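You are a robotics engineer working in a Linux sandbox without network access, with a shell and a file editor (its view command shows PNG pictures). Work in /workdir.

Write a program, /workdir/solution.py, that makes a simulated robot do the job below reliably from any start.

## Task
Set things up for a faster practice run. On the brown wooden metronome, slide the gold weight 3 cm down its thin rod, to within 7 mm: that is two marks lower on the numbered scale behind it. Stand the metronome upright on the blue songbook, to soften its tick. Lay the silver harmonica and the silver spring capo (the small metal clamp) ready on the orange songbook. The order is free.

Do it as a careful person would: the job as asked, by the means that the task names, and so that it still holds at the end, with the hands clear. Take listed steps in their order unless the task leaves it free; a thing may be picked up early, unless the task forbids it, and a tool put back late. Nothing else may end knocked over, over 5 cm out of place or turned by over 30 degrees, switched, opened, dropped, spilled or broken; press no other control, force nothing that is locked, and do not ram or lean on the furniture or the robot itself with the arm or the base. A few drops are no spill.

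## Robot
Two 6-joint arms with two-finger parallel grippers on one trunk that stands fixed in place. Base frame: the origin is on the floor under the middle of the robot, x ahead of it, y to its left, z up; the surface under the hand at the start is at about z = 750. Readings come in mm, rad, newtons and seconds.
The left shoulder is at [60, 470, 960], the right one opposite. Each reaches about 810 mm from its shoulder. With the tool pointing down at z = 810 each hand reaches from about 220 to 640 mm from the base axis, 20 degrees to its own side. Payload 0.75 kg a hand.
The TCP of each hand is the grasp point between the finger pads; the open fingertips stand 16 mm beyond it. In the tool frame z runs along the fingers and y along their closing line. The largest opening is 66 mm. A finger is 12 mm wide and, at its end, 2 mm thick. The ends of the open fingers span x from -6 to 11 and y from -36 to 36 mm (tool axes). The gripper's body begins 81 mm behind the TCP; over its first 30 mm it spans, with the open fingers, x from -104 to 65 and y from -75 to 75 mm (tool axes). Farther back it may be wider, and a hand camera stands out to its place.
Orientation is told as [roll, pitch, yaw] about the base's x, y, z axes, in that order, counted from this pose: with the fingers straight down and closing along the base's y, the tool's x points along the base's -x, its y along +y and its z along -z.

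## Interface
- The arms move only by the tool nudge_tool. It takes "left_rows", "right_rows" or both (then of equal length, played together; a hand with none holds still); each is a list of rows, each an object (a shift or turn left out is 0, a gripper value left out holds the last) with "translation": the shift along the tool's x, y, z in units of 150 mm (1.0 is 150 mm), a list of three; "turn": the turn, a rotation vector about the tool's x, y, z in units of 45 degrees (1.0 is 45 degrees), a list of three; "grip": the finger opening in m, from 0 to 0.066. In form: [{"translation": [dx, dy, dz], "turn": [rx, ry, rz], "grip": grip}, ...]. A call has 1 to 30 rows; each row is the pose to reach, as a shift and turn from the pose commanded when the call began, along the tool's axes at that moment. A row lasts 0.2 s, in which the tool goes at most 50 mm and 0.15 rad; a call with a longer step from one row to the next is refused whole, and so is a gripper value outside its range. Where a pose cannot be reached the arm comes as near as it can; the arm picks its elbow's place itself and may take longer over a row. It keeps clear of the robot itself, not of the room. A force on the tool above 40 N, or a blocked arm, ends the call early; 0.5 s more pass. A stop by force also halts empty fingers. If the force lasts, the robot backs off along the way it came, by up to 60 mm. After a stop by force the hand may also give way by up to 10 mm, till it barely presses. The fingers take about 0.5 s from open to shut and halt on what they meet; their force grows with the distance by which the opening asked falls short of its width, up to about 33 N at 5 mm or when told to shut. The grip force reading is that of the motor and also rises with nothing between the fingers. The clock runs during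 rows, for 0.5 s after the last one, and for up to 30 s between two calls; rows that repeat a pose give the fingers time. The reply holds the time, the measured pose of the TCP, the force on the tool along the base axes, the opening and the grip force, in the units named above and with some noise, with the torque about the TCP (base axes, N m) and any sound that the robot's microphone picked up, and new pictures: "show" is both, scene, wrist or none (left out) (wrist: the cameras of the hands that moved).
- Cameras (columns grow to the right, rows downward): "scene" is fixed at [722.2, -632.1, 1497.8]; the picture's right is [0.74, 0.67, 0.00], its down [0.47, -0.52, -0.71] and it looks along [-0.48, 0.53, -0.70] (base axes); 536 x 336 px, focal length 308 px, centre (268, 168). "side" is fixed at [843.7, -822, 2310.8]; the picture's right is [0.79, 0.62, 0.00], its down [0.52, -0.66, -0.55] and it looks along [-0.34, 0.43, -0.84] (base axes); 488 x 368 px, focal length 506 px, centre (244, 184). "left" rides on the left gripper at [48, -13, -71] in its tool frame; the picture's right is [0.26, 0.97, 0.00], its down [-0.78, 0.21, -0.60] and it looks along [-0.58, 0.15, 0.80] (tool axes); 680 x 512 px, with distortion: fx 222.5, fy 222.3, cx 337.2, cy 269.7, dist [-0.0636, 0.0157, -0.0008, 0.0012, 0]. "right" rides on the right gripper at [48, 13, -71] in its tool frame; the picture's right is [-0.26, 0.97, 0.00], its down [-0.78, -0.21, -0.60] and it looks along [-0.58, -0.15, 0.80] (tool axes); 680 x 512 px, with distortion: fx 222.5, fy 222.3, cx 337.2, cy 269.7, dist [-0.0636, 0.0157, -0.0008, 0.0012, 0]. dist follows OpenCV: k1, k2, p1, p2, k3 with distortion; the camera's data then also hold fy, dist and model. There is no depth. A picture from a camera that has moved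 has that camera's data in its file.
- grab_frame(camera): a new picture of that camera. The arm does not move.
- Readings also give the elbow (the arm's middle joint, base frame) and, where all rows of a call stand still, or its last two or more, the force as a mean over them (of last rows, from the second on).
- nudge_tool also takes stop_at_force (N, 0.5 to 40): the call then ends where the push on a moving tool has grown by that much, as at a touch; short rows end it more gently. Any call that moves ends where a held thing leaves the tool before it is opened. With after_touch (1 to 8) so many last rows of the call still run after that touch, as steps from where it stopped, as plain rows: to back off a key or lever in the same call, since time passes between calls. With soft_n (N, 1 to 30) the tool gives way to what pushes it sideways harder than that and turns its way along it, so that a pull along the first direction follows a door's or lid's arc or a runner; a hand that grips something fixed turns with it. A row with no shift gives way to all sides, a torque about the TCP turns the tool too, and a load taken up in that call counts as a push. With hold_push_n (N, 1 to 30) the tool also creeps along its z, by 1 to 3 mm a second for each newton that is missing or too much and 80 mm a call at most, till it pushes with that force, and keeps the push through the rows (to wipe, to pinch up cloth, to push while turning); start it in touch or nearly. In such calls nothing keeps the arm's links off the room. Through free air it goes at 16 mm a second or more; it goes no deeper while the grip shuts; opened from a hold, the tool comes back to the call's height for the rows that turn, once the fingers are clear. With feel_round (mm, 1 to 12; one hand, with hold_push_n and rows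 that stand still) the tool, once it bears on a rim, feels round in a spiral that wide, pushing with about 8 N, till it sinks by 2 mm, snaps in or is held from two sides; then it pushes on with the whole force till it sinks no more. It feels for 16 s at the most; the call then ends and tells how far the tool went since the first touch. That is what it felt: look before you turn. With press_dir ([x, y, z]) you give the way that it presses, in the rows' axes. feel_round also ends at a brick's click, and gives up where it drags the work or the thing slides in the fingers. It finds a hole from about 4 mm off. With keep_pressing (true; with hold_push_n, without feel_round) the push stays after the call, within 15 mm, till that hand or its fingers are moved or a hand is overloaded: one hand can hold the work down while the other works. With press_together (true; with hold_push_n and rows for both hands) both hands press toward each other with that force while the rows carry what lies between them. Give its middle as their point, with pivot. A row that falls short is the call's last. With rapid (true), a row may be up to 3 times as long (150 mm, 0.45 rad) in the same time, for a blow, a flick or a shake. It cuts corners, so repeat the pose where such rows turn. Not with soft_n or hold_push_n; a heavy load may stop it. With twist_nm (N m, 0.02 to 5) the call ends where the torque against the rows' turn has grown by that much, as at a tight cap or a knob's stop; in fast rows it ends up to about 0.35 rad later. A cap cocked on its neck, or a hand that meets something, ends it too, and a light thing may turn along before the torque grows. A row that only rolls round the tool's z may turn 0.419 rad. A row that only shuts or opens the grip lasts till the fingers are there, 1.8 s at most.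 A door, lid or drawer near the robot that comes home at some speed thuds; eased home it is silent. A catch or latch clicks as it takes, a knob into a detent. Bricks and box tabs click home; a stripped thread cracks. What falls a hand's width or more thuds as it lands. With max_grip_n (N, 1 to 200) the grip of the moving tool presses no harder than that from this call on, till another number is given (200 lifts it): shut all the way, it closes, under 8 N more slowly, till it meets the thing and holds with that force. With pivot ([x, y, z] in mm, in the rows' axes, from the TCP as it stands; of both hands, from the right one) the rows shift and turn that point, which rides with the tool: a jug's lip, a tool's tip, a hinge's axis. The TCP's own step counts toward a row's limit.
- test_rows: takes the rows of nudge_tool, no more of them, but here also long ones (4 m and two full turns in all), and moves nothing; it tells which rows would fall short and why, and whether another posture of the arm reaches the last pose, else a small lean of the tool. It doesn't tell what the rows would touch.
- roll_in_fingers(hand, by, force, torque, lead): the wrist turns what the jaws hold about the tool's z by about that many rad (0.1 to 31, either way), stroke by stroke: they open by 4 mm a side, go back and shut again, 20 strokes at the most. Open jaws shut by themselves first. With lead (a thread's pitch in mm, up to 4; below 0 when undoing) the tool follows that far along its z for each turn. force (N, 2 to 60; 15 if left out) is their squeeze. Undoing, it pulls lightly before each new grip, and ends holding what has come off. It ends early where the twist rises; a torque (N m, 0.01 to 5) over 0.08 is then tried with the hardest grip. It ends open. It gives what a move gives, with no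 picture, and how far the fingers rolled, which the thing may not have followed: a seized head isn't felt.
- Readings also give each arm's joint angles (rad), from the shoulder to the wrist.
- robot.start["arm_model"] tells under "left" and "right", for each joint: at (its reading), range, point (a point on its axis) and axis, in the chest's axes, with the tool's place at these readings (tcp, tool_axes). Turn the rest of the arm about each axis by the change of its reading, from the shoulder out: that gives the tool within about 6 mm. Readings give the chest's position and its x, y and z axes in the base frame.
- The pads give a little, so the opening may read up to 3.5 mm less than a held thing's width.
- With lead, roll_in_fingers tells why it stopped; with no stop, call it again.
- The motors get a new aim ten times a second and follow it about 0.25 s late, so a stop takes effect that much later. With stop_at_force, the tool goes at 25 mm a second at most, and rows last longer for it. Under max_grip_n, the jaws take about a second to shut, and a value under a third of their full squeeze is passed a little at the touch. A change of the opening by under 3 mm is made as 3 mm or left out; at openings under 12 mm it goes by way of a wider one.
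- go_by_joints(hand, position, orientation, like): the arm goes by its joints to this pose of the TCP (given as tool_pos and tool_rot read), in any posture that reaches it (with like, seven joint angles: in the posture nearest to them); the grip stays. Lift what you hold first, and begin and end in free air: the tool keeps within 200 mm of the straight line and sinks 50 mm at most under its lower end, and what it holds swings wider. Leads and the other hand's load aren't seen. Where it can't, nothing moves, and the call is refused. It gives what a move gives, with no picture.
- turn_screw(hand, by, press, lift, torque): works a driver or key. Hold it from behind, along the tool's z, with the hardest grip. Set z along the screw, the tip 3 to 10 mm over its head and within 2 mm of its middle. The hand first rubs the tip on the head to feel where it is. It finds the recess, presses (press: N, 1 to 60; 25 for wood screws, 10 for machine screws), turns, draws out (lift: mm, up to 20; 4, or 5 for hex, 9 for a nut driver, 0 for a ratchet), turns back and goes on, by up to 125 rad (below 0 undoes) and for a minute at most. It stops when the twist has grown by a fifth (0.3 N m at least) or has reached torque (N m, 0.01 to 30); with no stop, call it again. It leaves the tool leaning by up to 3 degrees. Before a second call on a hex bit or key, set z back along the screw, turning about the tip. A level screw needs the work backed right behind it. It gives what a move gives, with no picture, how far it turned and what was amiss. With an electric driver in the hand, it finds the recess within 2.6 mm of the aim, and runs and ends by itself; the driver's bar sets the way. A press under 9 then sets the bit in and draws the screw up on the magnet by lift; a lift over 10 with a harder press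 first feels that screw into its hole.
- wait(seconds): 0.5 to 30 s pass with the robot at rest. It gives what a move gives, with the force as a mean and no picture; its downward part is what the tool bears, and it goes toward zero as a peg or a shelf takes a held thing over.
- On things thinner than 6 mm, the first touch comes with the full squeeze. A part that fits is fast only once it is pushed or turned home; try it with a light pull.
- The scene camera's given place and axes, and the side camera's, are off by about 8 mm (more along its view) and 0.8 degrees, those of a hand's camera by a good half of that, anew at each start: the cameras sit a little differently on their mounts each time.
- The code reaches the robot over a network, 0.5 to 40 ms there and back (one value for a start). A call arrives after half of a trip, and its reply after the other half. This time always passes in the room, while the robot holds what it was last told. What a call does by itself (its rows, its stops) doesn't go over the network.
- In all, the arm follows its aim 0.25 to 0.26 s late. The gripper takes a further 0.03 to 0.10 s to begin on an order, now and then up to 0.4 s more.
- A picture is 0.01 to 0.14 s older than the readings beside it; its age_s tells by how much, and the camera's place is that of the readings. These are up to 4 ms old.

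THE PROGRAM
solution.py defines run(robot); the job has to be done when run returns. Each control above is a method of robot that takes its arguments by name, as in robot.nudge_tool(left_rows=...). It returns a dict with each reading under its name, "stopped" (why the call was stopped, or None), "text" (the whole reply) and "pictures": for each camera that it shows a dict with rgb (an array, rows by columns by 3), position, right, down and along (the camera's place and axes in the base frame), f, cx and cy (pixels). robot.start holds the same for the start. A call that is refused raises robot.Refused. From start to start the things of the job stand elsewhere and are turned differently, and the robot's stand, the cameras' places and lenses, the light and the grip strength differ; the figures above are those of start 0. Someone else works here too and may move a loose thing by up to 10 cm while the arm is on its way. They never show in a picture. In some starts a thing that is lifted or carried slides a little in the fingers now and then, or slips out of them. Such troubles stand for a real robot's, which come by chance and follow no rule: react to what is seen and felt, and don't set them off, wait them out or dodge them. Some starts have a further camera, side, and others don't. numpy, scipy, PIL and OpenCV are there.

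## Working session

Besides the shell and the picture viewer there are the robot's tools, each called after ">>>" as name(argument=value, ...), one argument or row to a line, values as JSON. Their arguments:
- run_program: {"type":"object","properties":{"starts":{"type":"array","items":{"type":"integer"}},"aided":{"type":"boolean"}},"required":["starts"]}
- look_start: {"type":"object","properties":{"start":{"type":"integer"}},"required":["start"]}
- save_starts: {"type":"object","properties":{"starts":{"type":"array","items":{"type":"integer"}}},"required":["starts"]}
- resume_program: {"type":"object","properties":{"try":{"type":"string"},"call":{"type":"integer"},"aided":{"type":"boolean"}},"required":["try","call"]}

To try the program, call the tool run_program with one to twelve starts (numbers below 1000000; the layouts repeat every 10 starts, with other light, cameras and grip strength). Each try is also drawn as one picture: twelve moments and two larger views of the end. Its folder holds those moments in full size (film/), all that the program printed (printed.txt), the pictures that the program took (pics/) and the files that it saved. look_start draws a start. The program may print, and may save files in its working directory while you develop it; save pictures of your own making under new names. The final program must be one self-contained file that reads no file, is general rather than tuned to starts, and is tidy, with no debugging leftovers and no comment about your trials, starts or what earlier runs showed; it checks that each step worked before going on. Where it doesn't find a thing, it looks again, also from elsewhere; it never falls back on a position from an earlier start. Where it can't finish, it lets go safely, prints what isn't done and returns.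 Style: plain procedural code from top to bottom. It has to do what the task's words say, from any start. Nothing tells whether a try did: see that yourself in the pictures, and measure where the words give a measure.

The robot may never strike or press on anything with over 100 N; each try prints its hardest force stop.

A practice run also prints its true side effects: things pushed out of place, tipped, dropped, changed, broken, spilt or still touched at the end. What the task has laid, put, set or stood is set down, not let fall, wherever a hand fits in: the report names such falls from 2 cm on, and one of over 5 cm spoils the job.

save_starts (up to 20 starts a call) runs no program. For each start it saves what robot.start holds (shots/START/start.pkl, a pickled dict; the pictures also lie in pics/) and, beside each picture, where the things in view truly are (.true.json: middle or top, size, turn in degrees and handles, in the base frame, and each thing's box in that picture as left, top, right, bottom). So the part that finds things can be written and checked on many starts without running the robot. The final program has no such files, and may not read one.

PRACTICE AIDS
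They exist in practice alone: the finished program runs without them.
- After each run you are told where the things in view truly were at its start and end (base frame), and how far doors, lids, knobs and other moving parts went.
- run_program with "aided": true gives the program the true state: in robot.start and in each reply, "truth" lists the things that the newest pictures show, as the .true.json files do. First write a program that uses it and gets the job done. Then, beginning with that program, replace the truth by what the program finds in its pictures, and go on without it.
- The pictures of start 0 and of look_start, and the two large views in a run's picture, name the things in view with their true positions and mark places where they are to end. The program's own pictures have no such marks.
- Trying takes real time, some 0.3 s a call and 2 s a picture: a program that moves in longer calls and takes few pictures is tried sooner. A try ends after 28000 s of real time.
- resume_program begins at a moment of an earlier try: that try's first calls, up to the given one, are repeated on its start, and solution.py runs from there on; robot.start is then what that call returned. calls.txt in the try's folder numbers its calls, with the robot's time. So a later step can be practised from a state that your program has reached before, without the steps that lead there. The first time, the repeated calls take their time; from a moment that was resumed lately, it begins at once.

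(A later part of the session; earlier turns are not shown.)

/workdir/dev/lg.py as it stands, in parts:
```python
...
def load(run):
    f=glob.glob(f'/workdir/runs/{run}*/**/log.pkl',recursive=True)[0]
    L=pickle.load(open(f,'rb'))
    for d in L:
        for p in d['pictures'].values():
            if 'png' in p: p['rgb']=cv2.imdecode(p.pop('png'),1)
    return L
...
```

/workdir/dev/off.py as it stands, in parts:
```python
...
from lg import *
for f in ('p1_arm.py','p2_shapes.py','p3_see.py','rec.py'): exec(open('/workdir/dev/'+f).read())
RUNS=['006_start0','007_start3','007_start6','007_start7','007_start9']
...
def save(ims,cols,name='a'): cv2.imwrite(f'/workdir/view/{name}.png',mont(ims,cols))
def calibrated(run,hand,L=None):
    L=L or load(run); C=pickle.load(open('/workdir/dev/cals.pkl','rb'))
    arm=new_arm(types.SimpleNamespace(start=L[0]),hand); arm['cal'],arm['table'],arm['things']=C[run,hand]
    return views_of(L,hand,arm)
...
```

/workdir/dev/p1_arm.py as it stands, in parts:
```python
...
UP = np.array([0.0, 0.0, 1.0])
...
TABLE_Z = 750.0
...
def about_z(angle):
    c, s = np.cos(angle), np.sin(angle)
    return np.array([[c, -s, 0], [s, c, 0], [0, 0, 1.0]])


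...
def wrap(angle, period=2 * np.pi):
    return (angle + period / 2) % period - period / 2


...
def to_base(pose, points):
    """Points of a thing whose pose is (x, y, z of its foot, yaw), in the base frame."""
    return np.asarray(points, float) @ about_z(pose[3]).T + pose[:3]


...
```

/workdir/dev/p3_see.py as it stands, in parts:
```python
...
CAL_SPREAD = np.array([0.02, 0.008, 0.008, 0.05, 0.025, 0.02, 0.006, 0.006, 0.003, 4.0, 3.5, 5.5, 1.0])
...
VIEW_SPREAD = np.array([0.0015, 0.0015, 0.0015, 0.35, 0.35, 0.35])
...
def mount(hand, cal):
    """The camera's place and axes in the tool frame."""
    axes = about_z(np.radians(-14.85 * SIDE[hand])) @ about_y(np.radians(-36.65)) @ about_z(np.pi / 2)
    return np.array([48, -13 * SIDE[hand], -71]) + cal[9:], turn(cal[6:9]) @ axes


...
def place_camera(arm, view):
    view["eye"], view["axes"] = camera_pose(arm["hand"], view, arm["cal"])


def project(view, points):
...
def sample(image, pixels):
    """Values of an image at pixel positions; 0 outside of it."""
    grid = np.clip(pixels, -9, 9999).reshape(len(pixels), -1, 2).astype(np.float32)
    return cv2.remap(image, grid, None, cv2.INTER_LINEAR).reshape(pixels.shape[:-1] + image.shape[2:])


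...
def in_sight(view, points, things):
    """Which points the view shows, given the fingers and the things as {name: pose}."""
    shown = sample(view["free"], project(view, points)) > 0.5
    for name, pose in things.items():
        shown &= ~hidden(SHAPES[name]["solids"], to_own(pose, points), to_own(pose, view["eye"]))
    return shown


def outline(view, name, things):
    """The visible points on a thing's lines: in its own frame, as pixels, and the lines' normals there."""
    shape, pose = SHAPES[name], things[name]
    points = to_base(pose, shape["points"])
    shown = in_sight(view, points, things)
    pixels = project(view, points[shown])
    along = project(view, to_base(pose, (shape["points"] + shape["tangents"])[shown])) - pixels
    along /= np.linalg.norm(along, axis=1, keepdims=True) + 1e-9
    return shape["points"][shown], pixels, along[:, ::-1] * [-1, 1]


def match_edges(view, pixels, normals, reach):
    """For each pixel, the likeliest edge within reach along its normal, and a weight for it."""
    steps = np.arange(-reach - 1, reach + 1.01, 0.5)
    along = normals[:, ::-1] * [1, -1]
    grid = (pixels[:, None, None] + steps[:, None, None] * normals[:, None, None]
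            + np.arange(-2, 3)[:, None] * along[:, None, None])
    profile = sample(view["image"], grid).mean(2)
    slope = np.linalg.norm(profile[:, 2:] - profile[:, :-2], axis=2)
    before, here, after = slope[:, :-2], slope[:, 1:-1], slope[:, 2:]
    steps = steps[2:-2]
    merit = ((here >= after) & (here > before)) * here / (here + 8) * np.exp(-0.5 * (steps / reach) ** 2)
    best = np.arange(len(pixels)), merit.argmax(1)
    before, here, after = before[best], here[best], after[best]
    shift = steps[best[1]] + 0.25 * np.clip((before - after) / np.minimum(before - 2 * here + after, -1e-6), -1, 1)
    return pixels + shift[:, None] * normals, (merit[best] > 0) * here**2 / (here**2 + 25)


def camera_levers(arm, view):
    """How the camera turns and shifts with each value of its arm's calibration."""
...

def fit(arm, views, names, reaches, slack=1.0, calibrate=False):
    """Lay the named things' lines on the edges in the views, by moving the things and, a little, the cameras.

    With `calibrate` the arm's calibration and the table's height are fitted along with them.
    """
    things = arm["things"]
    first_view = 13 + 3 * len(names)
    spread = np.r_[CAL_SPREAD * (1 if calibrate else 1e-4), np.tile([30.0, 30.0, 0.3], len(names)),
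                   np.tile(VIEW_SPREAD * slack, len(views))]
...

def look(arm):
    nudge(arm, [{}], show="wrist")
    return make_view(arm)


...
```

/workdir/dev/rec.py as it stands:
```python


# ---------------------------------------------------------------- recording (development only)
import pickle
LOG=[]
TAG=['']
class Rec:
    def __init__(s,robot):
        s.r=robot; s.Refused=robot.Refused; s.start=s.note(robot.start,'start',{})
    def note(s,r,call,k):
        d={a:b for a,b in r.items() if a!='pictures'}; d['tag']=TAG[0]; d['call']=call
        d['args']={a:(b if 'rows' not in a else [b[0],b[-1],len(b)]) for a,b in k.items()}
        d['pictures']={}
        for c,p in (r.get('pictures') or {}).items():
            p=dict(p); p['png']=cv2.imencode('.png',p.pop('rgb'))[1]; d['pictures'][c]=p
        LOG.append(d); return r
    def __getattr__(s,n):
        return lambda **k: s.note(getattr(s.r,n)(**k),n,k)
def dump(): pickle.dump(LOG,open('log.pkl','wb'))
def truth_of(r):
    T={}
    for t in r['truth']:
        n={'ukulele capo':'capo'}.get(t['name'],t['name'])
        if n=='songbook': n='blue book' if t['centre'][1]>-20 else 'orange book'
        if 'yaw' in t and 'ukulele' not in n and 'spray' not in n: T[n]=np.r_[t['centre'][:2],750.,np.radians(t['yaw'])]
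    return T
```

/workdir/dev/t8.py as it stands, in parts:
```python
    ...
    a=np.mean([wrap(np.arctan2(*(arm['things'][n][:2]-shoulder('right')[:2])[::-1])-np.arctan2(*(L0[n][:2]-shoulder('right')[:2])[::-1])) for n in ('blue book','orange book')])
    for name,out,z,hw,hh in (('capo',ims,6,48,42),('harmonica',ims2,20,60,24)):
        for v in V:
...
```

View /workdir/view/a.png

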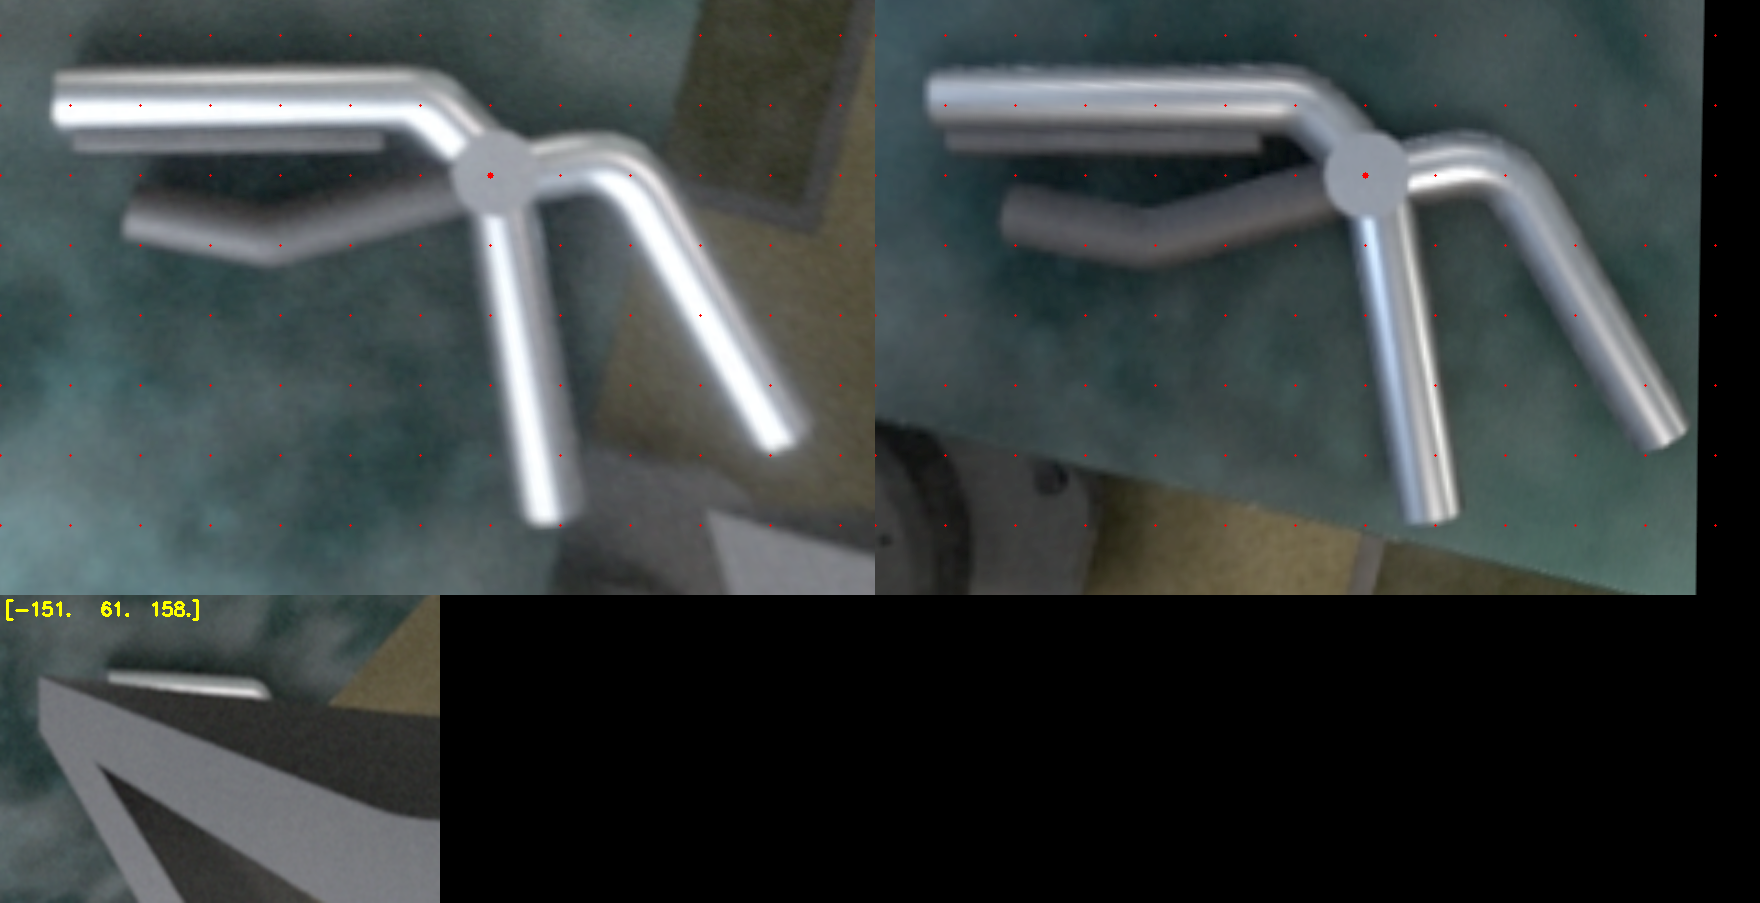

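```bash
cd /workdir/dev; cat > p2_shapes.py <<'E'


# ---------------------------------------------------------------- shapes

FOOT = [(0, 1), (1, 2), (2, 3), (3, 0)]
TOP = [(4, 5), (5, 6), (6, 7), (7, 4)]
POSTS = [(0, 4), (1, 5), (2, 6), (3, 7)]
BOOK_HEIGHT = 11.7


def block(low, high):
    """Corners of a block between two level rectangles, each (z, x from, x to, y from, y to)."""
    return np.array([[x, y, z] for z, x0, x1, y0, y1 in (low, high)
                     for x, y in ((x0, y0), (x1, y0), (x1, y1), (x0, y1))], float)


def planes(corners):
    faces = np.array([(0, 3, 2), (4, 5, 6), (0, 1, 5), (1, 2, 6), (2, 3, 7), (3, 0, 4)])
    a, b, c = corners[faces.T]
    normals = np.cross(b - a, c - a)
    normals /= np.linalg.norm(normals, axis=1, keepdims=True)
    return normals, (normals * a).sum(1)


def edges(corners, pairs):
    return [(corners[a], corners[b]) for a, b in pairs]


def rim(half_x, half_y, z):
    return edges(block(*[(z, -half_x, half_x, -half_y, half_y)] * 2), FOOT)


def dots(lines, pitch):
    """Evenly spaced points along lines, and the lines' directions there."""
    points, tangents = [], []
    for a, b in np.array(lines, float):
        length = np.linalg.norm(b - a)
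        count = max(int(length / pitch), 1)
        points += [a + (b - a) * k / (count + 1) for k in range(1, count + 1)]
        tangents += [(b - a) / length] * count
    return np.array(points), np.array(tangents)


def hidden(solids, points, eye):
    """Which points have one of the solids between themselves and the eye."""
    covered = np.zeros(len(points), bool)
    for normals, offsets in solids:
        height, slope = points @ normals.T - offsets + 0.2, (eye - points) @ normals.T + 1e-9
        crossing = -height / slope
        covered |= np.where(slope < 0, crossing, 0).max(1) < np.where(slope > 0, crossing, 1).min(1)
    return covered


def make_shape(blocks, lines, pitch, coloured=None, plain=None):
    """Blocks that hide what is behind them, lines that show as edges, lines with and without the thing's colour."""
    shape = {"blocks": blocks, "solids": [planes(corners) for corners in blocks]}
    shape["points"], shape["tangents"] = dots(lines, pitch)
    if coloured:
        shape["coloured"], shape["plain"] = dots(coloured, 4 * pitch)[0], dots(plain, 4 * pitch)[0]
    return shape


def book_shape():
    body = block((0, -75.2, 75.2, -105.2, 105.2), (BOOK_HEIGHT, -75.2, 75.2, -105.2, 105.2))
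    return make_shape([body], edges(body, TOP + FOOT), 7, rim(62, 92, 12), rim(90, 120, 12))


def metronome_shape():
    """Its front, with the scale and the rod, faces its own -y."""
    plinth = block((0, -58, 58, -55.8, 55.8), (6.1, -58, 58, -55.8, 55.8))
    chest = block((6.1, -54.5, 54.5, -52.6, 52.6), (63.7, -43.6, 43.6, -45, 40.1))
    tower = block((63.7, -43.6, 43.6, -20.9, 40.1), (205, -16.2, 16.2, -20.9, 8.7))
    cap = block((205, -18.4, 18.4, -22.4, 10.4), (221.2, -1.5, 1.5, -7.5, -4.5))
    scale = np.array([[-13.5, -21.4, 68.6], [13.5, -21.4, 68.6], [13.5, -21.4, 199.3], [-13.5, -21.4, 199.3]])
    ledge = [(chest[4], chest[5]), (chest[4], tower[0]), (chest[5], tower[1]), (tower[0], tower[1])]
    lines = (edges(plinth, TOP + FOOT) + edges(chest, POSTS) + ledge + edges(tower, POSTS)
             + edges(cap, FOOT + POSTS) + edges(scale, FOOT))
    wood = [line for s in (-1, 1) for line in (
        [(s * 55, -38, 10), (s * 20, -10, 190)], [(s * 55, 38, 10), (s * 20, 2, 190)],
        [(s * 40, 53, 10), (s * 8, 13, 190)], [(s * 30, -54, 0), (s * 30, -46, 64)])]
    pale = [[(x, -22, 80), (x, -22, 200)] for x in (-7, -4, 4, 7)]
    return make_shape([plinth, chest, tower, cap], lines, 5, wood, pale + rim(74, 72, 0))


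def harmonica_shape():
    body = block((2, -49.5, 49.5, -13.2, 13.2), (18, -49.5, 49.5, -13.2, 13.2))
    middle = [[(-55, y, 20), (55, y, 20)] for y in (-6, 6)]
    return make_shape([body], edges(body, TOP + FOOT), 3, middle, rim(60, 25, 10))


def capo_shape():
    """Round bars on a pivot at its origin; the two jaws point along its own -x."""
    bars = np.array([[-62, 11.2, -10, 11.2], [-10, 11.2, -2, 4], [1.9, -5.7, 9.9, -49.3], [6, 0.4, 17, 2.4],
                     [22, -1, 43.1, -37.9], [-51.7, -5, -30.4, -9], [-30.4, -9, -5, -2]])
    bars = np.insert(bars.reshape(-1, 2, 2), 2, 5.0, axis=2)
    along = (bars[:, 1] - bars[:, 0])[:, None]
    across = np.cross(UP, along / np.linalg.norm(along, axis=2, keepdims=True))
    lines = [*(bars + 3.9 * across), *(bars - 3.9 * across)]
    lines += [(bars[k, end] - 3.9 * across[k, 0], bars[k, end] + 3.9 * across[k, 0])
              for k, end in ((0, 0), (2, 1), (4, 1))]
    beside = [*(bars + 11 * across)[[0, 2, 4]], *(bars - 11 * across)[[0, 2, 4]]]
    return make_shape([], lines, 2, [*bars[:5]], beside)


def finger_shape(width):
    """The tips of both fingers in the tool frame."""
    blocks = [block((-34, -19.3, 18.6, *sorted((s * (width / 2 + 5), s * (width / 2 + 23.9)))),
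                    (16, -1.4, 8.5, *sorted((s * (width / 2 - 0.1), s * (width / 2 + 1.8))))) for s in (-1, 1)]
    return make_shape(blocks, edges(blocks[0], [(1, 5), (3, 7), (6, 7)]) + edges(blocks[1], [(2, 6), (0, 4), (4, 5)]), 2)


def finger_blocks(width, spare):
    """Both fingers in full, grown by `spare`."""
    sections = (((-42, -22, 21, 28), (16, -1.5, 8.5, 2)), ((-66, -22, 31, 30), (-42, -22, 26, 28)),
                ((-95, -16, 22, 30), (-66, -16, 22, 30)))
    return [block(*[(z + spare * (z > 0), x0 - spare, x1 + spare,
                     *sorted((s * (width / 2 - spare), s * (width / 2 + thick + spare))))
                    for z, x0, x1, thick in section]) for section in sections for s in (-1, 1)]


SHAPES = {"blue book": book_shape(), "orange book": book_shape(), "metronome": metronome_shape(),
          "harmonica": harmonica_shape(), "capo": capo_shape()}
E
sed -i "s/T\[n\]=np.r_\[t\['centre'\]\[:2\],750.,np.radians(t\['yaw'\])\]/T[n]=np.r_[t['centre'][:2],t['foot_top_z'][0]+2*(n=='capo'),np.radians(t['yaw'])]\n    if 'capo' in T: T['capo'][:3]=to_base(T['capo'],[22.8,15.3,0])/" rec.py
cat > t10.py <<'E'
from off import *
print({n:(len(s['points']),len(s['coloured']),len(s['plain'])) for n,s in SHAPES.items()})
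D={}
for run in RUNS:
  L=load(run)
  for hand in ('left','right'):
    arm,V=calibrated(run,hand,L);L0=truth_of(L[0])
    d=np.mean([arm['things'][n]-L0[n] for n in ('orange book',)],0)
    for v in V:
        T=dict(arm['things'])
        if hand=='right':
            for n in ('capo','harmonica'):
                if n in v['truth']:
                    arm['things'][n]=v['truth'][n]+d*[1,1,0,0];fit(arm,[v],[n],(6,4,3,2),slack=.1);T[n]=arm['things'].pop(n)
        for n in T:
            for k in ('coloured','plain'):
                P=to_base(T[n],SHAPES[n][k]);sh=in_sight(v,P,T)
                if sh.sum()>3 and np.linalg.norm(P[0]-v['eye'])<550:
                    c=sample(v['image'],project(v,P[sh]));med=np.median(v['image'][v['free']>.5].mean(1))
                    D.setdefault((n,k),[]).append(np.c_[c,np.full(len(c),med)])
im=np.zeros((900,1800,3),np.uint8)
for i,n in enumerate(SHAPES):
    for k,col in (('plain',(0,200,0)),('coloured',(60,60,255))):
        c=np.concatenate(D[n,k]);l=np.log(c+5);a=l[:,0]-l[:,1];b=l[:,1]-l[:,2];g=np.log(c[:,:3].mean(1)+5)-l[:,3]
        print(n,k,len(c),'r-g',np.percentile(a,[5,25,50,75,95]),'g-b',np.percentile(b,[5,25,50,75,95]),'light',np.percentile(g,[5,25,50,75,95]))
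        for x,y,z in zip(a,b,g):
            cv2.circle(im,(int(i*360+200+x*200),int(260-y*250)),1,col,-1);cv2.circle(im,(int(i*360+200+x*200),int(740-z*130)),1,col,-1)
    cv2.line(im,(i*360+200,0),(i*360+200,900),(200,200,200));cv2.putText(im,n,(i*360+20,20),0,.6,(255,255,255))
cv2.line(im,(0,260),(1800,260),(200,200,200));cv2.line(im,(0,740),(1800,740),(200,200,200));save([im],1)
E
python3 t10.py
```

```text
{'blue book': (204, 20, 28), 'orange book': (204, 20, 28), 'metronome': (488, 60, 52), 'harmonica': (164, 18, 28), 'capo': (213, 18, 32)}
blue book plain 2086 r-g [-0.48 -0.33 -0.24 -0.12  0.23] g-b [-0.15 -0.05  0.01  0.05  0.27] light [-0.76 -0.39 -0.15  0.1   0.94]
blue book coloured 1588 r-g [-0.89 -0.77 -0.62 -0.33 -0.02] g-b [-0.28 -0.26 -0.23 -0.18 -0.  ] light [0.66 0.82 0.98 1.14 1.42]
orange book plain 2224 r-g [-0.43 -0.3  -0.19 -0.05  0.16] g-b [-0.12 -0.03  0.02  0.07  0.36] light [-0.7  -0.33 -0.11  0.12  0.82]
orange book coloured 1624 r-g [-0.    0.18  0.3   0.4   0.45] g-b [-0.    0.39  0.63  0.78  0.96] light [0.79 0.97 1.08 1.23 1.45]
metronome plain 1792 r-g [-0.54 -0.41 -0.22  0.03  0.14] g-b [-0.11 -0.05  0.03  0.08  0.42] light [-0.83 -0.34  0.04  0.58  1.03]
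metronome coloured 1686 r-g [-0.07  0.25  0.35  0.42  0.52] g-b [-0.03  0.12  0.21  0.31  0.44] light [-0.64 -0.36 -0.13  0.08  0.52]
harmonica plain 1724 r-g [-0.48 -0.35 -0.28 -0.21 -0.1 ] g-b [-0.08 -0.01  0.02  0.05  0.08] light [-0.85 -0.44 -0.25 -0.04  0.39]
harmonica coloured 1165 r-g [-0.12 -0.07 -0.04 -0.01  0.03] g-b [-0.07 -0.01  0.01  0.04  0.08] light [0.18 0.55 0.85 1.08 1.43]
capo plain 1798 r-g [-0.48 -0.37 -0.29 -0.21 -0.01] g-b [-0.11 -0.04 -0.    0.04  0.1 ] light [-1.15 -0.59 -0.37 -0.14  0.23]
capo coloured 985 r-g [-0.22 -0.1  -0.06 -0.03 -0.01] g-b [-0.1  -0.06 -0.04 -0.02  0.01] light [-0.24  0.63  0.87  1.06  1.39]
```

View /workdir/view/a.png

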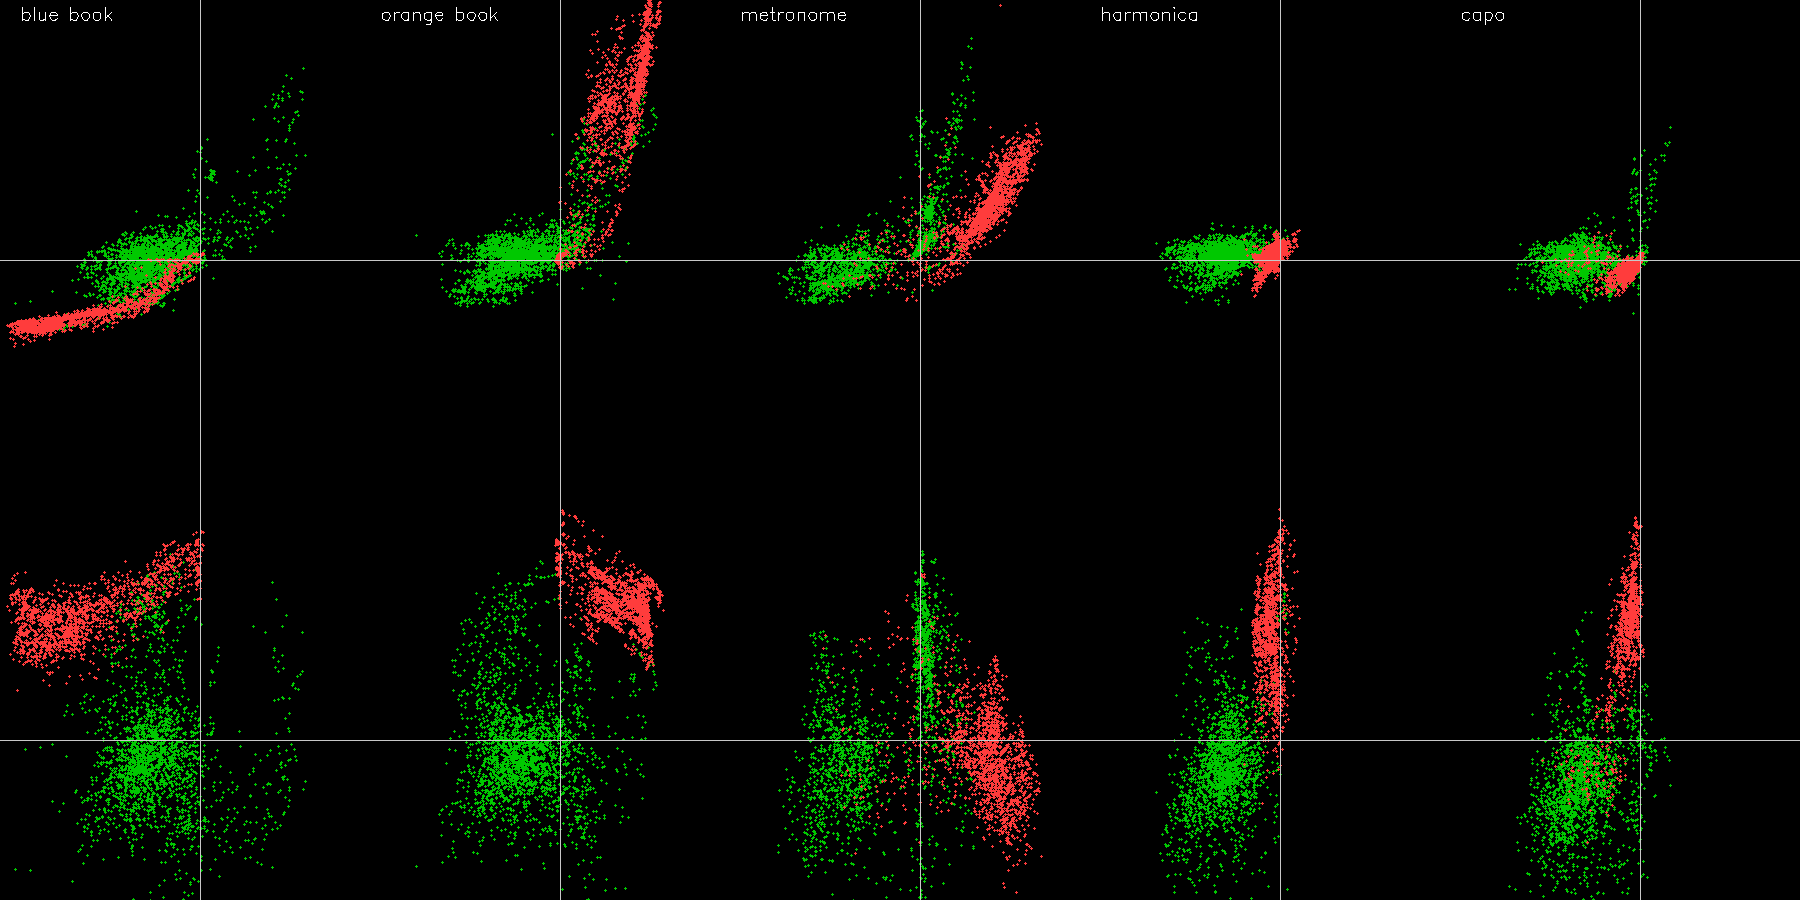

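```bash
cd /workdir/dev; python3 - <<'E'
s=open('p3_see.py').read()
# fingers in the calibration
old=s[s.index('def outline'):s.index('def match_edges')]
new='''def trace(view, points, tangents):
    """Pixels of points on lines, and the lines' normals there."""
    pixels = project(view, points)
    along = project(view, points + 0.2 * tangents) - pixels
    return pixels, along[..., ::-1] * [-1, 1] / (np.linalg.norm(along, axis=-1, keepdims=True) + 1e-9)


def outline(view, name, things):
    """The visible points on a thing's lines: in its own frame, as pixels, and the lines' normals there."""
    shape, pose = SHAPES[name], things[name]
    points = to_base(pose, shape["points"])
    shown = in_sight(view, points, things)
    return shape["points"][shown], *trace(view, points[shown], shape["tangents"][shown] @ about_z(pose[3]).T)


'''
s=s.replace(old,new)
old=s[s.index('def fit('):s.index('def look(')]
new='''def misfit(view, points, normals, found, weight, reach):
    """How far points lie from their edges, robust weights, and how that changes with a point and the camera."""
    pixels = project(view, points)
    error = ((found - pixels) * normals).sum(1)
    by_point = np.stack([((project(view, points + e) - pixels) * normals).sum(1) * 100 for e in np.eye(3) / 100], 1)
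    return (error, weight / (1 + (error / (0.3 * reach)) ** 2) ** 2, by_point,
            np.c_[np.cross(by_point, points - view["eye"]), -by_point])


def finger_equations(arm, view, reach):
    """What the fingers' edges in a view tell about the camera's mount."""
    shape = finger_shape(view["opening"])
    eye, axes = mount(arm["hand"], arm["cal"])
    view = dict(view, eye=eye, axes=axes)
    shown = ~hidden(shape["solids"], shape["points"], eye)
    pixels, normals = trace(view, shape["points"][shown], shape["tangents"][shown])
    error, weight, _, by_camera = misfit(view, shape["points"][shown], normals,
                                         *match_edges(view, pixels, normals, reach), reach)
    return np.arange(6, 12), by_camera, error, weight / 2


def fit(arm, views, names, reaches, slack=1.0, calibrate=False):
    """Lay the named things' lines on the edges in the views, by moving the things and, a little, the cameras.

    With `calibrate` the arm's calibration and the table's height are fitted along with them.
    """
    things = arm["things"]
    first_view = 13 + 3 * len(names)
    spread = np.r_[CAL_SPREAD * (1 if calibrate else 1e-4), np.tile([30.0, 30.0, 0.3], len(names)),
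                   np.tile(VIEW_SPREAD * slack, len(views))]
    for reach in reaches:
        matches = []
        for v, view in enumerate(views):
            place_camera(arm, view)
            for n, name in enumerate(names):
                own, pixels, normals = outline(view, name, things)
                if len(own) > 5:
                    matches.append((v, n, own, normals, *match_edges(view, pixels, normals, reach)))
        for _ in range(3):
            levers = [camera_levers(arm, view) if calibrate else np.zeros((6, 12)) for view in views]
            equations = [finger_equations(arm, view, 2 * reach) for view in views if calibrate and reach < 5]
            for v, n, own, *match in matches:
                pose = things[names[n]]
                points = to_base(pose, own)
                error, weight, by_point, by_camera = misfit(views[v], points, *match, reach)
                by_yaw = np.cross(points - pose[:3], by_point)[:, 2]
                columns = np.r_[np.arange(13), 13 + 3 * n + np.arange(3), first_view + 6 * v + np.arange(6)]
                rows = np.c_[by_camera @ levers[v], by_point[:, 2], by_point[:, :2], by_yaw, by_camera]
                equations.append((columns, rows, error, weight))
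            drift = np.r_[np.r_[arm["cal"], arm["table"] - TABLE_Z] * calibrate, np.zeros(3 * len(names)),
                          np.concatenate([view["slack"] for view in views])]
            normal, pull = np.diag(spread**-2), -drift / spread**2
            for columns, rows, error, weight in equations:
                normal[np.ix_(columns, columns)] += rows.T @ (rows * weight[:, None])
                pull[columns] += rows.T @ (weight * error)
            step = np.linalg.solve(normal, pull)
            if calibrate:
                arm["cal"], arm["table"] = arm["cal"] + step[:12], arm["table"] + step[12]
                for name in things:
                    things[name] = things[name] + [0, 0, step[12], 0]
            for name, (dx, dy, dyaw) in zip(names, step[13:first_view].reshape(-1, 3)):
                things[name] = things[name] + [dx, dy, 0, dyaw]
            for view, change in zip(views, step[first_view:].reshape(-1, 6)):
                view["slack"] = view["slack"] + change
                place_camera(arm, view)


# ---------------------------------------------------------------- finding things

def ramp(value, zero, one):
    return np.clip((value - zero) / (one - zero), 0, 1)


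def colour_map(view, name):
    """For each pixel, from 0 to 1, how well it has the thing's colour."""
    red, green, blue = np.log(view["image"] + 5).transpose(2, 0, 1)
    light = (red + green + blue) / 3
    light = light - np.percentile(light[view["free"] > 0.5], 40)
    warm, yellow = red - green, green - blue
    if name == "blue book":
        return ramp(light, 0.2, 0.6) * ramp(warm, 0, -0.2) * ramp(yellow, 0, -0.1)
    if name == "orange book":
        return ramp(light, 0.3, 0.7) * ramp(warm, 0, 0.1) * ramp(yellow, 0.05, 0.3)
    if name == "metronome":
        return ramp(warm - 0.3 * yellow, 0.03, 0.15) * ramp(light, 1.1, 0.7)
    return ramp(light + 3 * warm, -0.3, 0.4) * ramp(abs(yellow), 0.3, 0.15) * ramp(warm, 0.2, 0.08)


def feature_map(view, name, blur):
    """For each pixel: the doubled direction of the edges near it, its colour from -1 to 1, and whether it is free."""
    gx, gy = (cv2.Sobel(view["image"], -1, *order) / 8 for order in ((1, 0), (0, 1)))
    power = (gx * gx + gy * gy).sum(2) + 25
    layers = np.stack([(gx * gx - gy * gy).sum(2) / power, 2 * (gx * gy).sum(2) / power,
                       2 * colour_map(view, name) - 1], 2) * view["free"][..., None]
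    layers = cv2.GaussianBlur(layers, (0, 0), blur)
    layers[..., :2] *= np.hypot(1, 0.5 * blur)
    return np.dstack([layers, view["free"]]).astype(np.float32)


def rate(view, features, name, poses, count):
    """For each pose of a thing, how well its edges and its colour agree with the view, and how much of it shows."""
    shape = SHAPES[name]
    thin = max(len(shape["points"]) // count, 1)
    parts = shape["points"][::thin], shape["coloured"], shape["plain"]
    own, ends = np.concatenate(parts), np.cumsum([len(part) for part in parts])[:2]
    yaws = Rotation.from_euler("z", poses[:, 3:]).as_matrix()
    middle = own.mean(0)
    eyes = np.einsum("ni,nij->nj", view["eye"] - poses[:, :3], yaws) - middle
    ways, way = np.unique(np.round(3 * eyes / np.linalg.norm(eyes, axis=1, keepdims=True)), axis=0, return_inverse=True)
    facing = np.array([~hidden(shape["solids"], own, middle + 100 * w) for w in ways])[way.ravel()]
    points = own @ yaws.transpose(0, 2, 1) + poses[:, None, :3]
    pixels, normals = trace(view, points[:, :ends[0]], shape["tangents"][::thin] @ yaws.transpose(0, 2, 1))
    values = sample(features, np.concatenate([pixels, project(view, points[:, ends[0]:])], 1))
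    on_edge, coloured, plain = np.split(values, ends, 1)
    nx, ny = normals[..., 0], normals[..., 1]
    terms = on_edge[..., 0] * (nx * nx - ny * ny) + on_edge[..., 1] * 2 * nx * ny, coloured[..., 2], -plain[..., 2]
    facing = np.split(facing, ends, 1)
    edge, inside, outside, shown = [(term * seen).sum(1) / (seen.sum(1) + 1e-9)
                                    for term, seen in zip((*terms, on_edge[..., 3]), (*facing, facing[0]))]
    return edge, (inside + outside) / 2, shown


def search(views, name, centre, span):
    """The pose within `span` of the centre at which a thing agrees best with the views."""
    step = min(np.linalg.norm(view["eye"] - centre[:3]) for view in views) / 28
    yaw_step = step / np.linalg.norm(SHAPES[name]["points"][:, :2], axis=1).max()
    period = 2 * np.pi if name in ("metronome", "capo") else np.pi
    poses = np.mgrid[-span:span:step, -span:span:step, 0:1, 0:period:yaw_step].reshape(4, -1).T + [*centre[:3], 0]
    around = np.mgrid[-1:2, -1:2, 0:1, -1:2].reshape(4, -1).T * [step, step, 0, yaw_step]
    for blur, count, keep, spacing in ((4, 50, 400, 1 / 3), (2, 100, 40, 1 / 6), (1, 200, 1, 0)):
        score = np.zeros(len(poses))
        for view in views:
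            features = feature_map(view, name, blur)
            for first in range(0, len(poses), 3000):
                edge, colour, _ = rate(view, features, name, poses[first:first + 3000], count)
                score[first:first + 3000] += edge + 0.5 * colour
        poses = (poses[np.argsort(-score)[:keep], None] + spacing * around).reshape(-1, 4)
    return poses[0]


def agreement(view, name, pose):
    """How well the visible part of a thing at this pose agrees with a view in edges and colour; how much shows."""
    edge, colour, shown = np.ravel(rate(view, feature_map(view, name, 1), name, pose[None], 500))
    return edge / max(shown, 0.2), colour / max(shown, 0.2), shown


'''
s=s.replace(old,new)
open('p3_see.py','w').write(s)
E
cat > t11.py <<'E'
from off import *
import sys
def err(p,t,n):
    return np.linalg.norm(p[:2]-t[:2]),abs(np.degrees(wrap(p[3]-t[3],2*np.pi if n in('metronome','capo') else np.pi)))
for run in RUNS:
  L=load(run)
  for hand in sys.argv[1:]:
    arm,V=calibrated(run,hand,L);L0=truth_of(L[0]);d=(arm['things']['orange book']-L0['orange book'])*[1,1,0,0]
    for n,c,span in (('blue book',(420,80),220),('metronome',(420,330),220)) if hand=='left' else (('orange book',(420,-120),220),('capo',(420,-350),220),('harmonica',(420,-350),220)):
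        out=[];t0=time.time()
        for v in V:
            if v['tag'] not in {'b':'survey cal3','o':'survey cal3','m':'survey met0 met2 met4 cal5','c':'survey capo0 cal6','h':'survey harmonica0 cal5'}[n[0]].split(): continue
            t=arm['things'][n] if n in arm['things'] else (v['truth'][n]+d if n in v['truth'] else None)
            p=search([v],n,np.r_[c,750.],span);a=agreement(v,n,p);e=err(p,t,n) if t is not None else (999,999)
            out.append('%s%s %.2f %.2f %.1f'%(v['tag'][:1]+v['tag'][-1],'' if e[0]<12 and e[1]<10 else '!!(%d,%d,vis %.1f)'%(*e,agreement(v,n,t)[2] if t is not None else 0),*a))
        print(run[-1],n,'%.1fs'%((time.time()-t0)/len(out)),' | '.join(out),flush=True)
E
export OMP_NUM_THREADS=1 OPENBLAS_NUM_THREADS=1; python3 t11.py left > l.txt 2>&1 & python3 t11.py right > r.txt 2>&1; wait; cat l.txt r.txt
```

```text
0 blue book 1.8s sy 1.07 0.99 1.0 | c3 1.04 1.00 1.0
0 metronome 3.4s sy 0.51 0.86 1.0 | c5 0.69 0.85 1.0 | m0 0.70 1.04 0.9 | m2 0.62 0.82 0.9 | m4 0.72 0.88 0.8
3 blue book 1.9s sy 1.04 0.99 0.8 | c3 1.00 1.00 1.0
3 metronome 3.2s sy 0.64 0.95 1.0 | c5 0.62 0.88 1.0 | m0 0.60 0.85 0.9 | m2 0.56 0.98 0.9 | m4 0.65 0.96 0.9
6 blue book 1.8s sy 1.06 0.97 1.0 | c3!!(214,12,vis 1.0) 0.94 -0.01 0.9
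6 metronome 3.0s sy 0.62 0.84 0.6 | c5 0.59 0.87 0.7 | m0 0.64 1.07 0.9 | m2 0.77 0.88 0.9 | m4 0.68 0.91 0.8
7 blue book 1.6s sy 1.04 0.95 1.0 | c3!!(208,25,vis 1.0) 1.03 -0.00 1.0
7 metronome 2.9s sy 0.73 1.01 0.7 | c5 0.75 0.84 0.7 | m0 0.59 0.95 0.9 | m2 0.74 0.93 0.9 | m4 0.74 1.18 0.8
9 blue book 1.6s sy 1.04 0.92 0.8 | c3 0.98 0.93 1.0
9 metronome 2.8s sy 0.64 0.83 1.0 | c5 0.63 0.84 1.0 | m0 0.58 1.09 0.8 | m2 0.59 0.94 0.9 | m4 0.61 1.12 0.9
0 orange book 2.2s sy 1.07 0.97 1.0 | c3 0.98 0.37 1.0
0 capo 2.8s sy 0.97 0.99 1.0 | c6 0.87 0.96 1.0 | c0 0.98 0.97 1.0
0 harmonica 2.1s sy 0.76 0.97 1.0 | c5 0.74 0.65 1.0 | h0 0.92 0.87 1.0
3 orange book 2.1s sy 1.08 0.96 1.0 | c3 1.04 0.31 1.0
3 capo 2.3s sy 0.86 0.99 1.0 | c6 0.78 0.84 0.8 | c0 0.88 0.99 1.0
3 harmonica 1.8s sy 0.92 1.00 1.0 | c5 0.85 0.87 1.0 | h0 0.89 1.00 1.0
6 orange book 1.6s sy 1.07 1.02 0.7 | c3 0.87 0.25 1.0
6 capo 2.0s sy 0.90 0.95 1.0 | c6 0.81 0.67 0.6 | c0 0.90 0.99 1.0
6 harmonica 1.9s sy 0.90 0.92 1.0 | c5 0.87 0.86 1.0 | h0 0.96 0.81 1.0
7 orange book 2.0s sy 1.07 0.97 1.0 | c3 1.04 0.31 1.0
7 capo 2.3s sy 0.87 0.98 1.0 | c6 0.86 0.98 1.0 | c0 0.94 1.00 1.0
7 harmonica 1.7s sy 0.85 1.00 1.0 | c5 0.89 0.89 1.0 | h0 0.92 1.00 1.0
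9 orange book 1.4s sy 1.07 0.97 0.9 | c3 1.03 0.17 1.0
9 capo 2.1s sy 0.89 0.98 1.0 | c6 0.86 0.98 1.0 | c0 0.95 1.00 1.0
9 harmonica 1.9s sy 0.91 1.00 1.0 | c5 0.85 0.99 1.0 | h0 0.94 0.97 1.0
```

```bash
cd /workdir/dev; sed -i 's/score\[first:first + 3000\] += edge + 0.5 \* colour/score[first:first + 3000] += np.minimum(edge, 1) + 0.7 * colour/' p3_see.py
cat > t12.py <<'E'
from off import *
import sys
hand=sys.argv[1]
for run in RUNS:
    L=load(run)
    if hand=='right' and run[-1] in '67':
        last=None
        for i,d in enumerate(L):
            t=truth_of(d).get('capo') if 'truth' in d else None
            if t is not None:
                if last is not None and np.linalg.norm(t-last[0])>3: print('moved between',last[1:],'and',i,d['tag'],d['time'],d['right_tool_pos'],last[0],t)
                last=(t,i,d['tag'],d['time'],d['right_tool_pos'])
    arm,V=calibrated(run,hand,L);out=[]
    for n,c,span,tags in (('metronome',(560,-50),150,'cal0 cal2 cal7'),('capo',(520,100),200,'cal0 cal2'),('harmonica',(520,100),200,'cal0 cal2'),('blue book',(420,400),150,'survey met4')) if hand=='left' else (('orange book',(680,-50),130,'cal7 cal8'),('capo',(640,-300),110,'survey cal8 harmonica0'),('harmonica',(680,-250),110,'survey cal7 cal8'),('harmonica',(400,-100),130,'survey cal0')):
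        s=n+':'
        for v in V:
            if v['tag'] in tags.split():
                p=search([v],n,np.r_[c,750.],span);s+=' (%.2f %.2f %.1f)'%agreement(v,n,p)
        out.append(s)
    print(run[-1],' '.join(out),flush=True)
E
export OMP_NUM_THREADS=1 OPENBLAS_NUM_THREADS=1; python3 t12.py left > l.txt 2>&1 & python3 t12.py right > r.txt 2>&1; wait; cat l.txt r.txt
```

```text
0 metronome: (0.27 0.68 0.5) (0.74 0.61 0.5) (0.52 0.65 0.4) capo: (0.38 0.18 1.0) (0.60 -0.00 1.0) harmonica: (0.69 0.17 1.0) (0.64 0.12 1.0) blue book: (0.57 0.70 0.8) (0.44 0.59 0.9)
3 metronome: (0.61 0.86 0.3) (0.43 0.80 0.5) (0.68 1.14 0.2) capo: (0.29 0.34 1.0) (0.51 0.00 1.0) harmonica: (0.65 0.23 1.0) (0.43 0.53 1.0) blue book: (0.32 0.14 1.0) (0.31 0.30 1.0)
6 metronome: (0.53 1.09 0.3) (0.40 0.81 0.5) (0.62 0.62 0.4) capo: (0.42 0.02 1.0) (0.51 -0.00 1.0) harmonica: (0.67 0.54 1.0) (0.49 0.37 1.0) blue book: (0.31 0.47 1.0) (0.40 0.32 0.7)
7 metronome: (0.42 1.29 0.3) (0.28 0.86 0.5) (0.47 0.51 0.5) capo: (0.60 0.12 0.8) (0.51 0.09 1.0) harmonica: (0.45 0.24 1.0) (0.58 0.01 1.0) blue book: (0.50 -0.00 0.7) (0.45 0.26 0.7)
9 metronome: (0.47 0.31 0.7) (0.53 0.09 0.8) (0.34 0.11 0.9) capo: (0.47 0.44 0.9) (0.32 0.51 0.8) harmonica: (0.65 0.43 1.0) (0.34 0.47 1.0) blue book: (0.26 0.07 1.0) (0.36 -0.03 0.9)
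0 orange book: (0.45 0.23 0.7) (0.48 0.26 0.8) capo: (0.32 0.26 0.8) (0.20 0.23 0.9) (0.42 0.10 1.0) harmonica: (0.67 0.07 0.7) (0.76 0.66 1.0) (0.35 0.02 1.0) harmonica: (0.65 0.52 1.0) (0.64 0.53 1.0)
3 orange book: (0.30 0.45 0.3) (0.50 0.60 0.5) capo: (0.10 0.20 0.6) (0.07 0.16 0.2) (0.13 0.11 0.6) harmonica: (0.08 0.47 0.1) (0.79 0.64 0.5) (-0.04 0.96 0.1) harmonica: (0.69 0.18 1.0) (0.59 0.54 1.0)
moved between (65, 'capo3', 123.7, [339.8, -433.1, 822.5]) and 66 capo3 126.4 [339.2, -451.6, 810.2] [ 344.09 -393.76  750.      0.68] [ 376.5  -475.8   750.      2.01]
6 orange book: (0.14 0.45 0.3) (0.51 0.12 0.6) capo: (0.45 0.40 0.3) (0.18 0.19 0.4) (0.34 0.32 0.5) harmonica: (0.44 0.15 0.4) (0.75 0.58 0.6) (0.32 0.00 0.7) harmonica: (0.60 0.51 1.0) (0.69 0.63 1.0)
moved between (65, 'capo3', 124.7, [349.6, -281.8, 821.6]) and 66 capo3 127.5 [349.2, -301.7, 810.0] [ 365.03 -289.8   750.     -1.4 ] [ 390.25 -283.05  750.     -1.66]
7 orange book: (0.41 0.27 0.8) (0.46 0.62 0.8) capo: (0.43 0.13 0.7) (0.21 -0.00 1.0) (0.56 0.74 0.5) harmonica: (0.63 0.01 0.7) (0.65 0.69 1.0) (0.36 -0.00 1.0) harmonica: (0.57 0.08 1.0) (0.51 0.18 1.0)
9 orange book: (0.83 0.33 0.2) (0.44 0.52 0.9) capo: (0.30 0.07 0.7) (0.30 0.12 0.8) (0.46 0.60 0.3) harmonica: (0.45 0.18 0.4) (0.65 0.73 0.9) (0.38 0.72 0.5) harmonica: (0.54 0.44 1.0) (0.54 0.31 1.0)
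```

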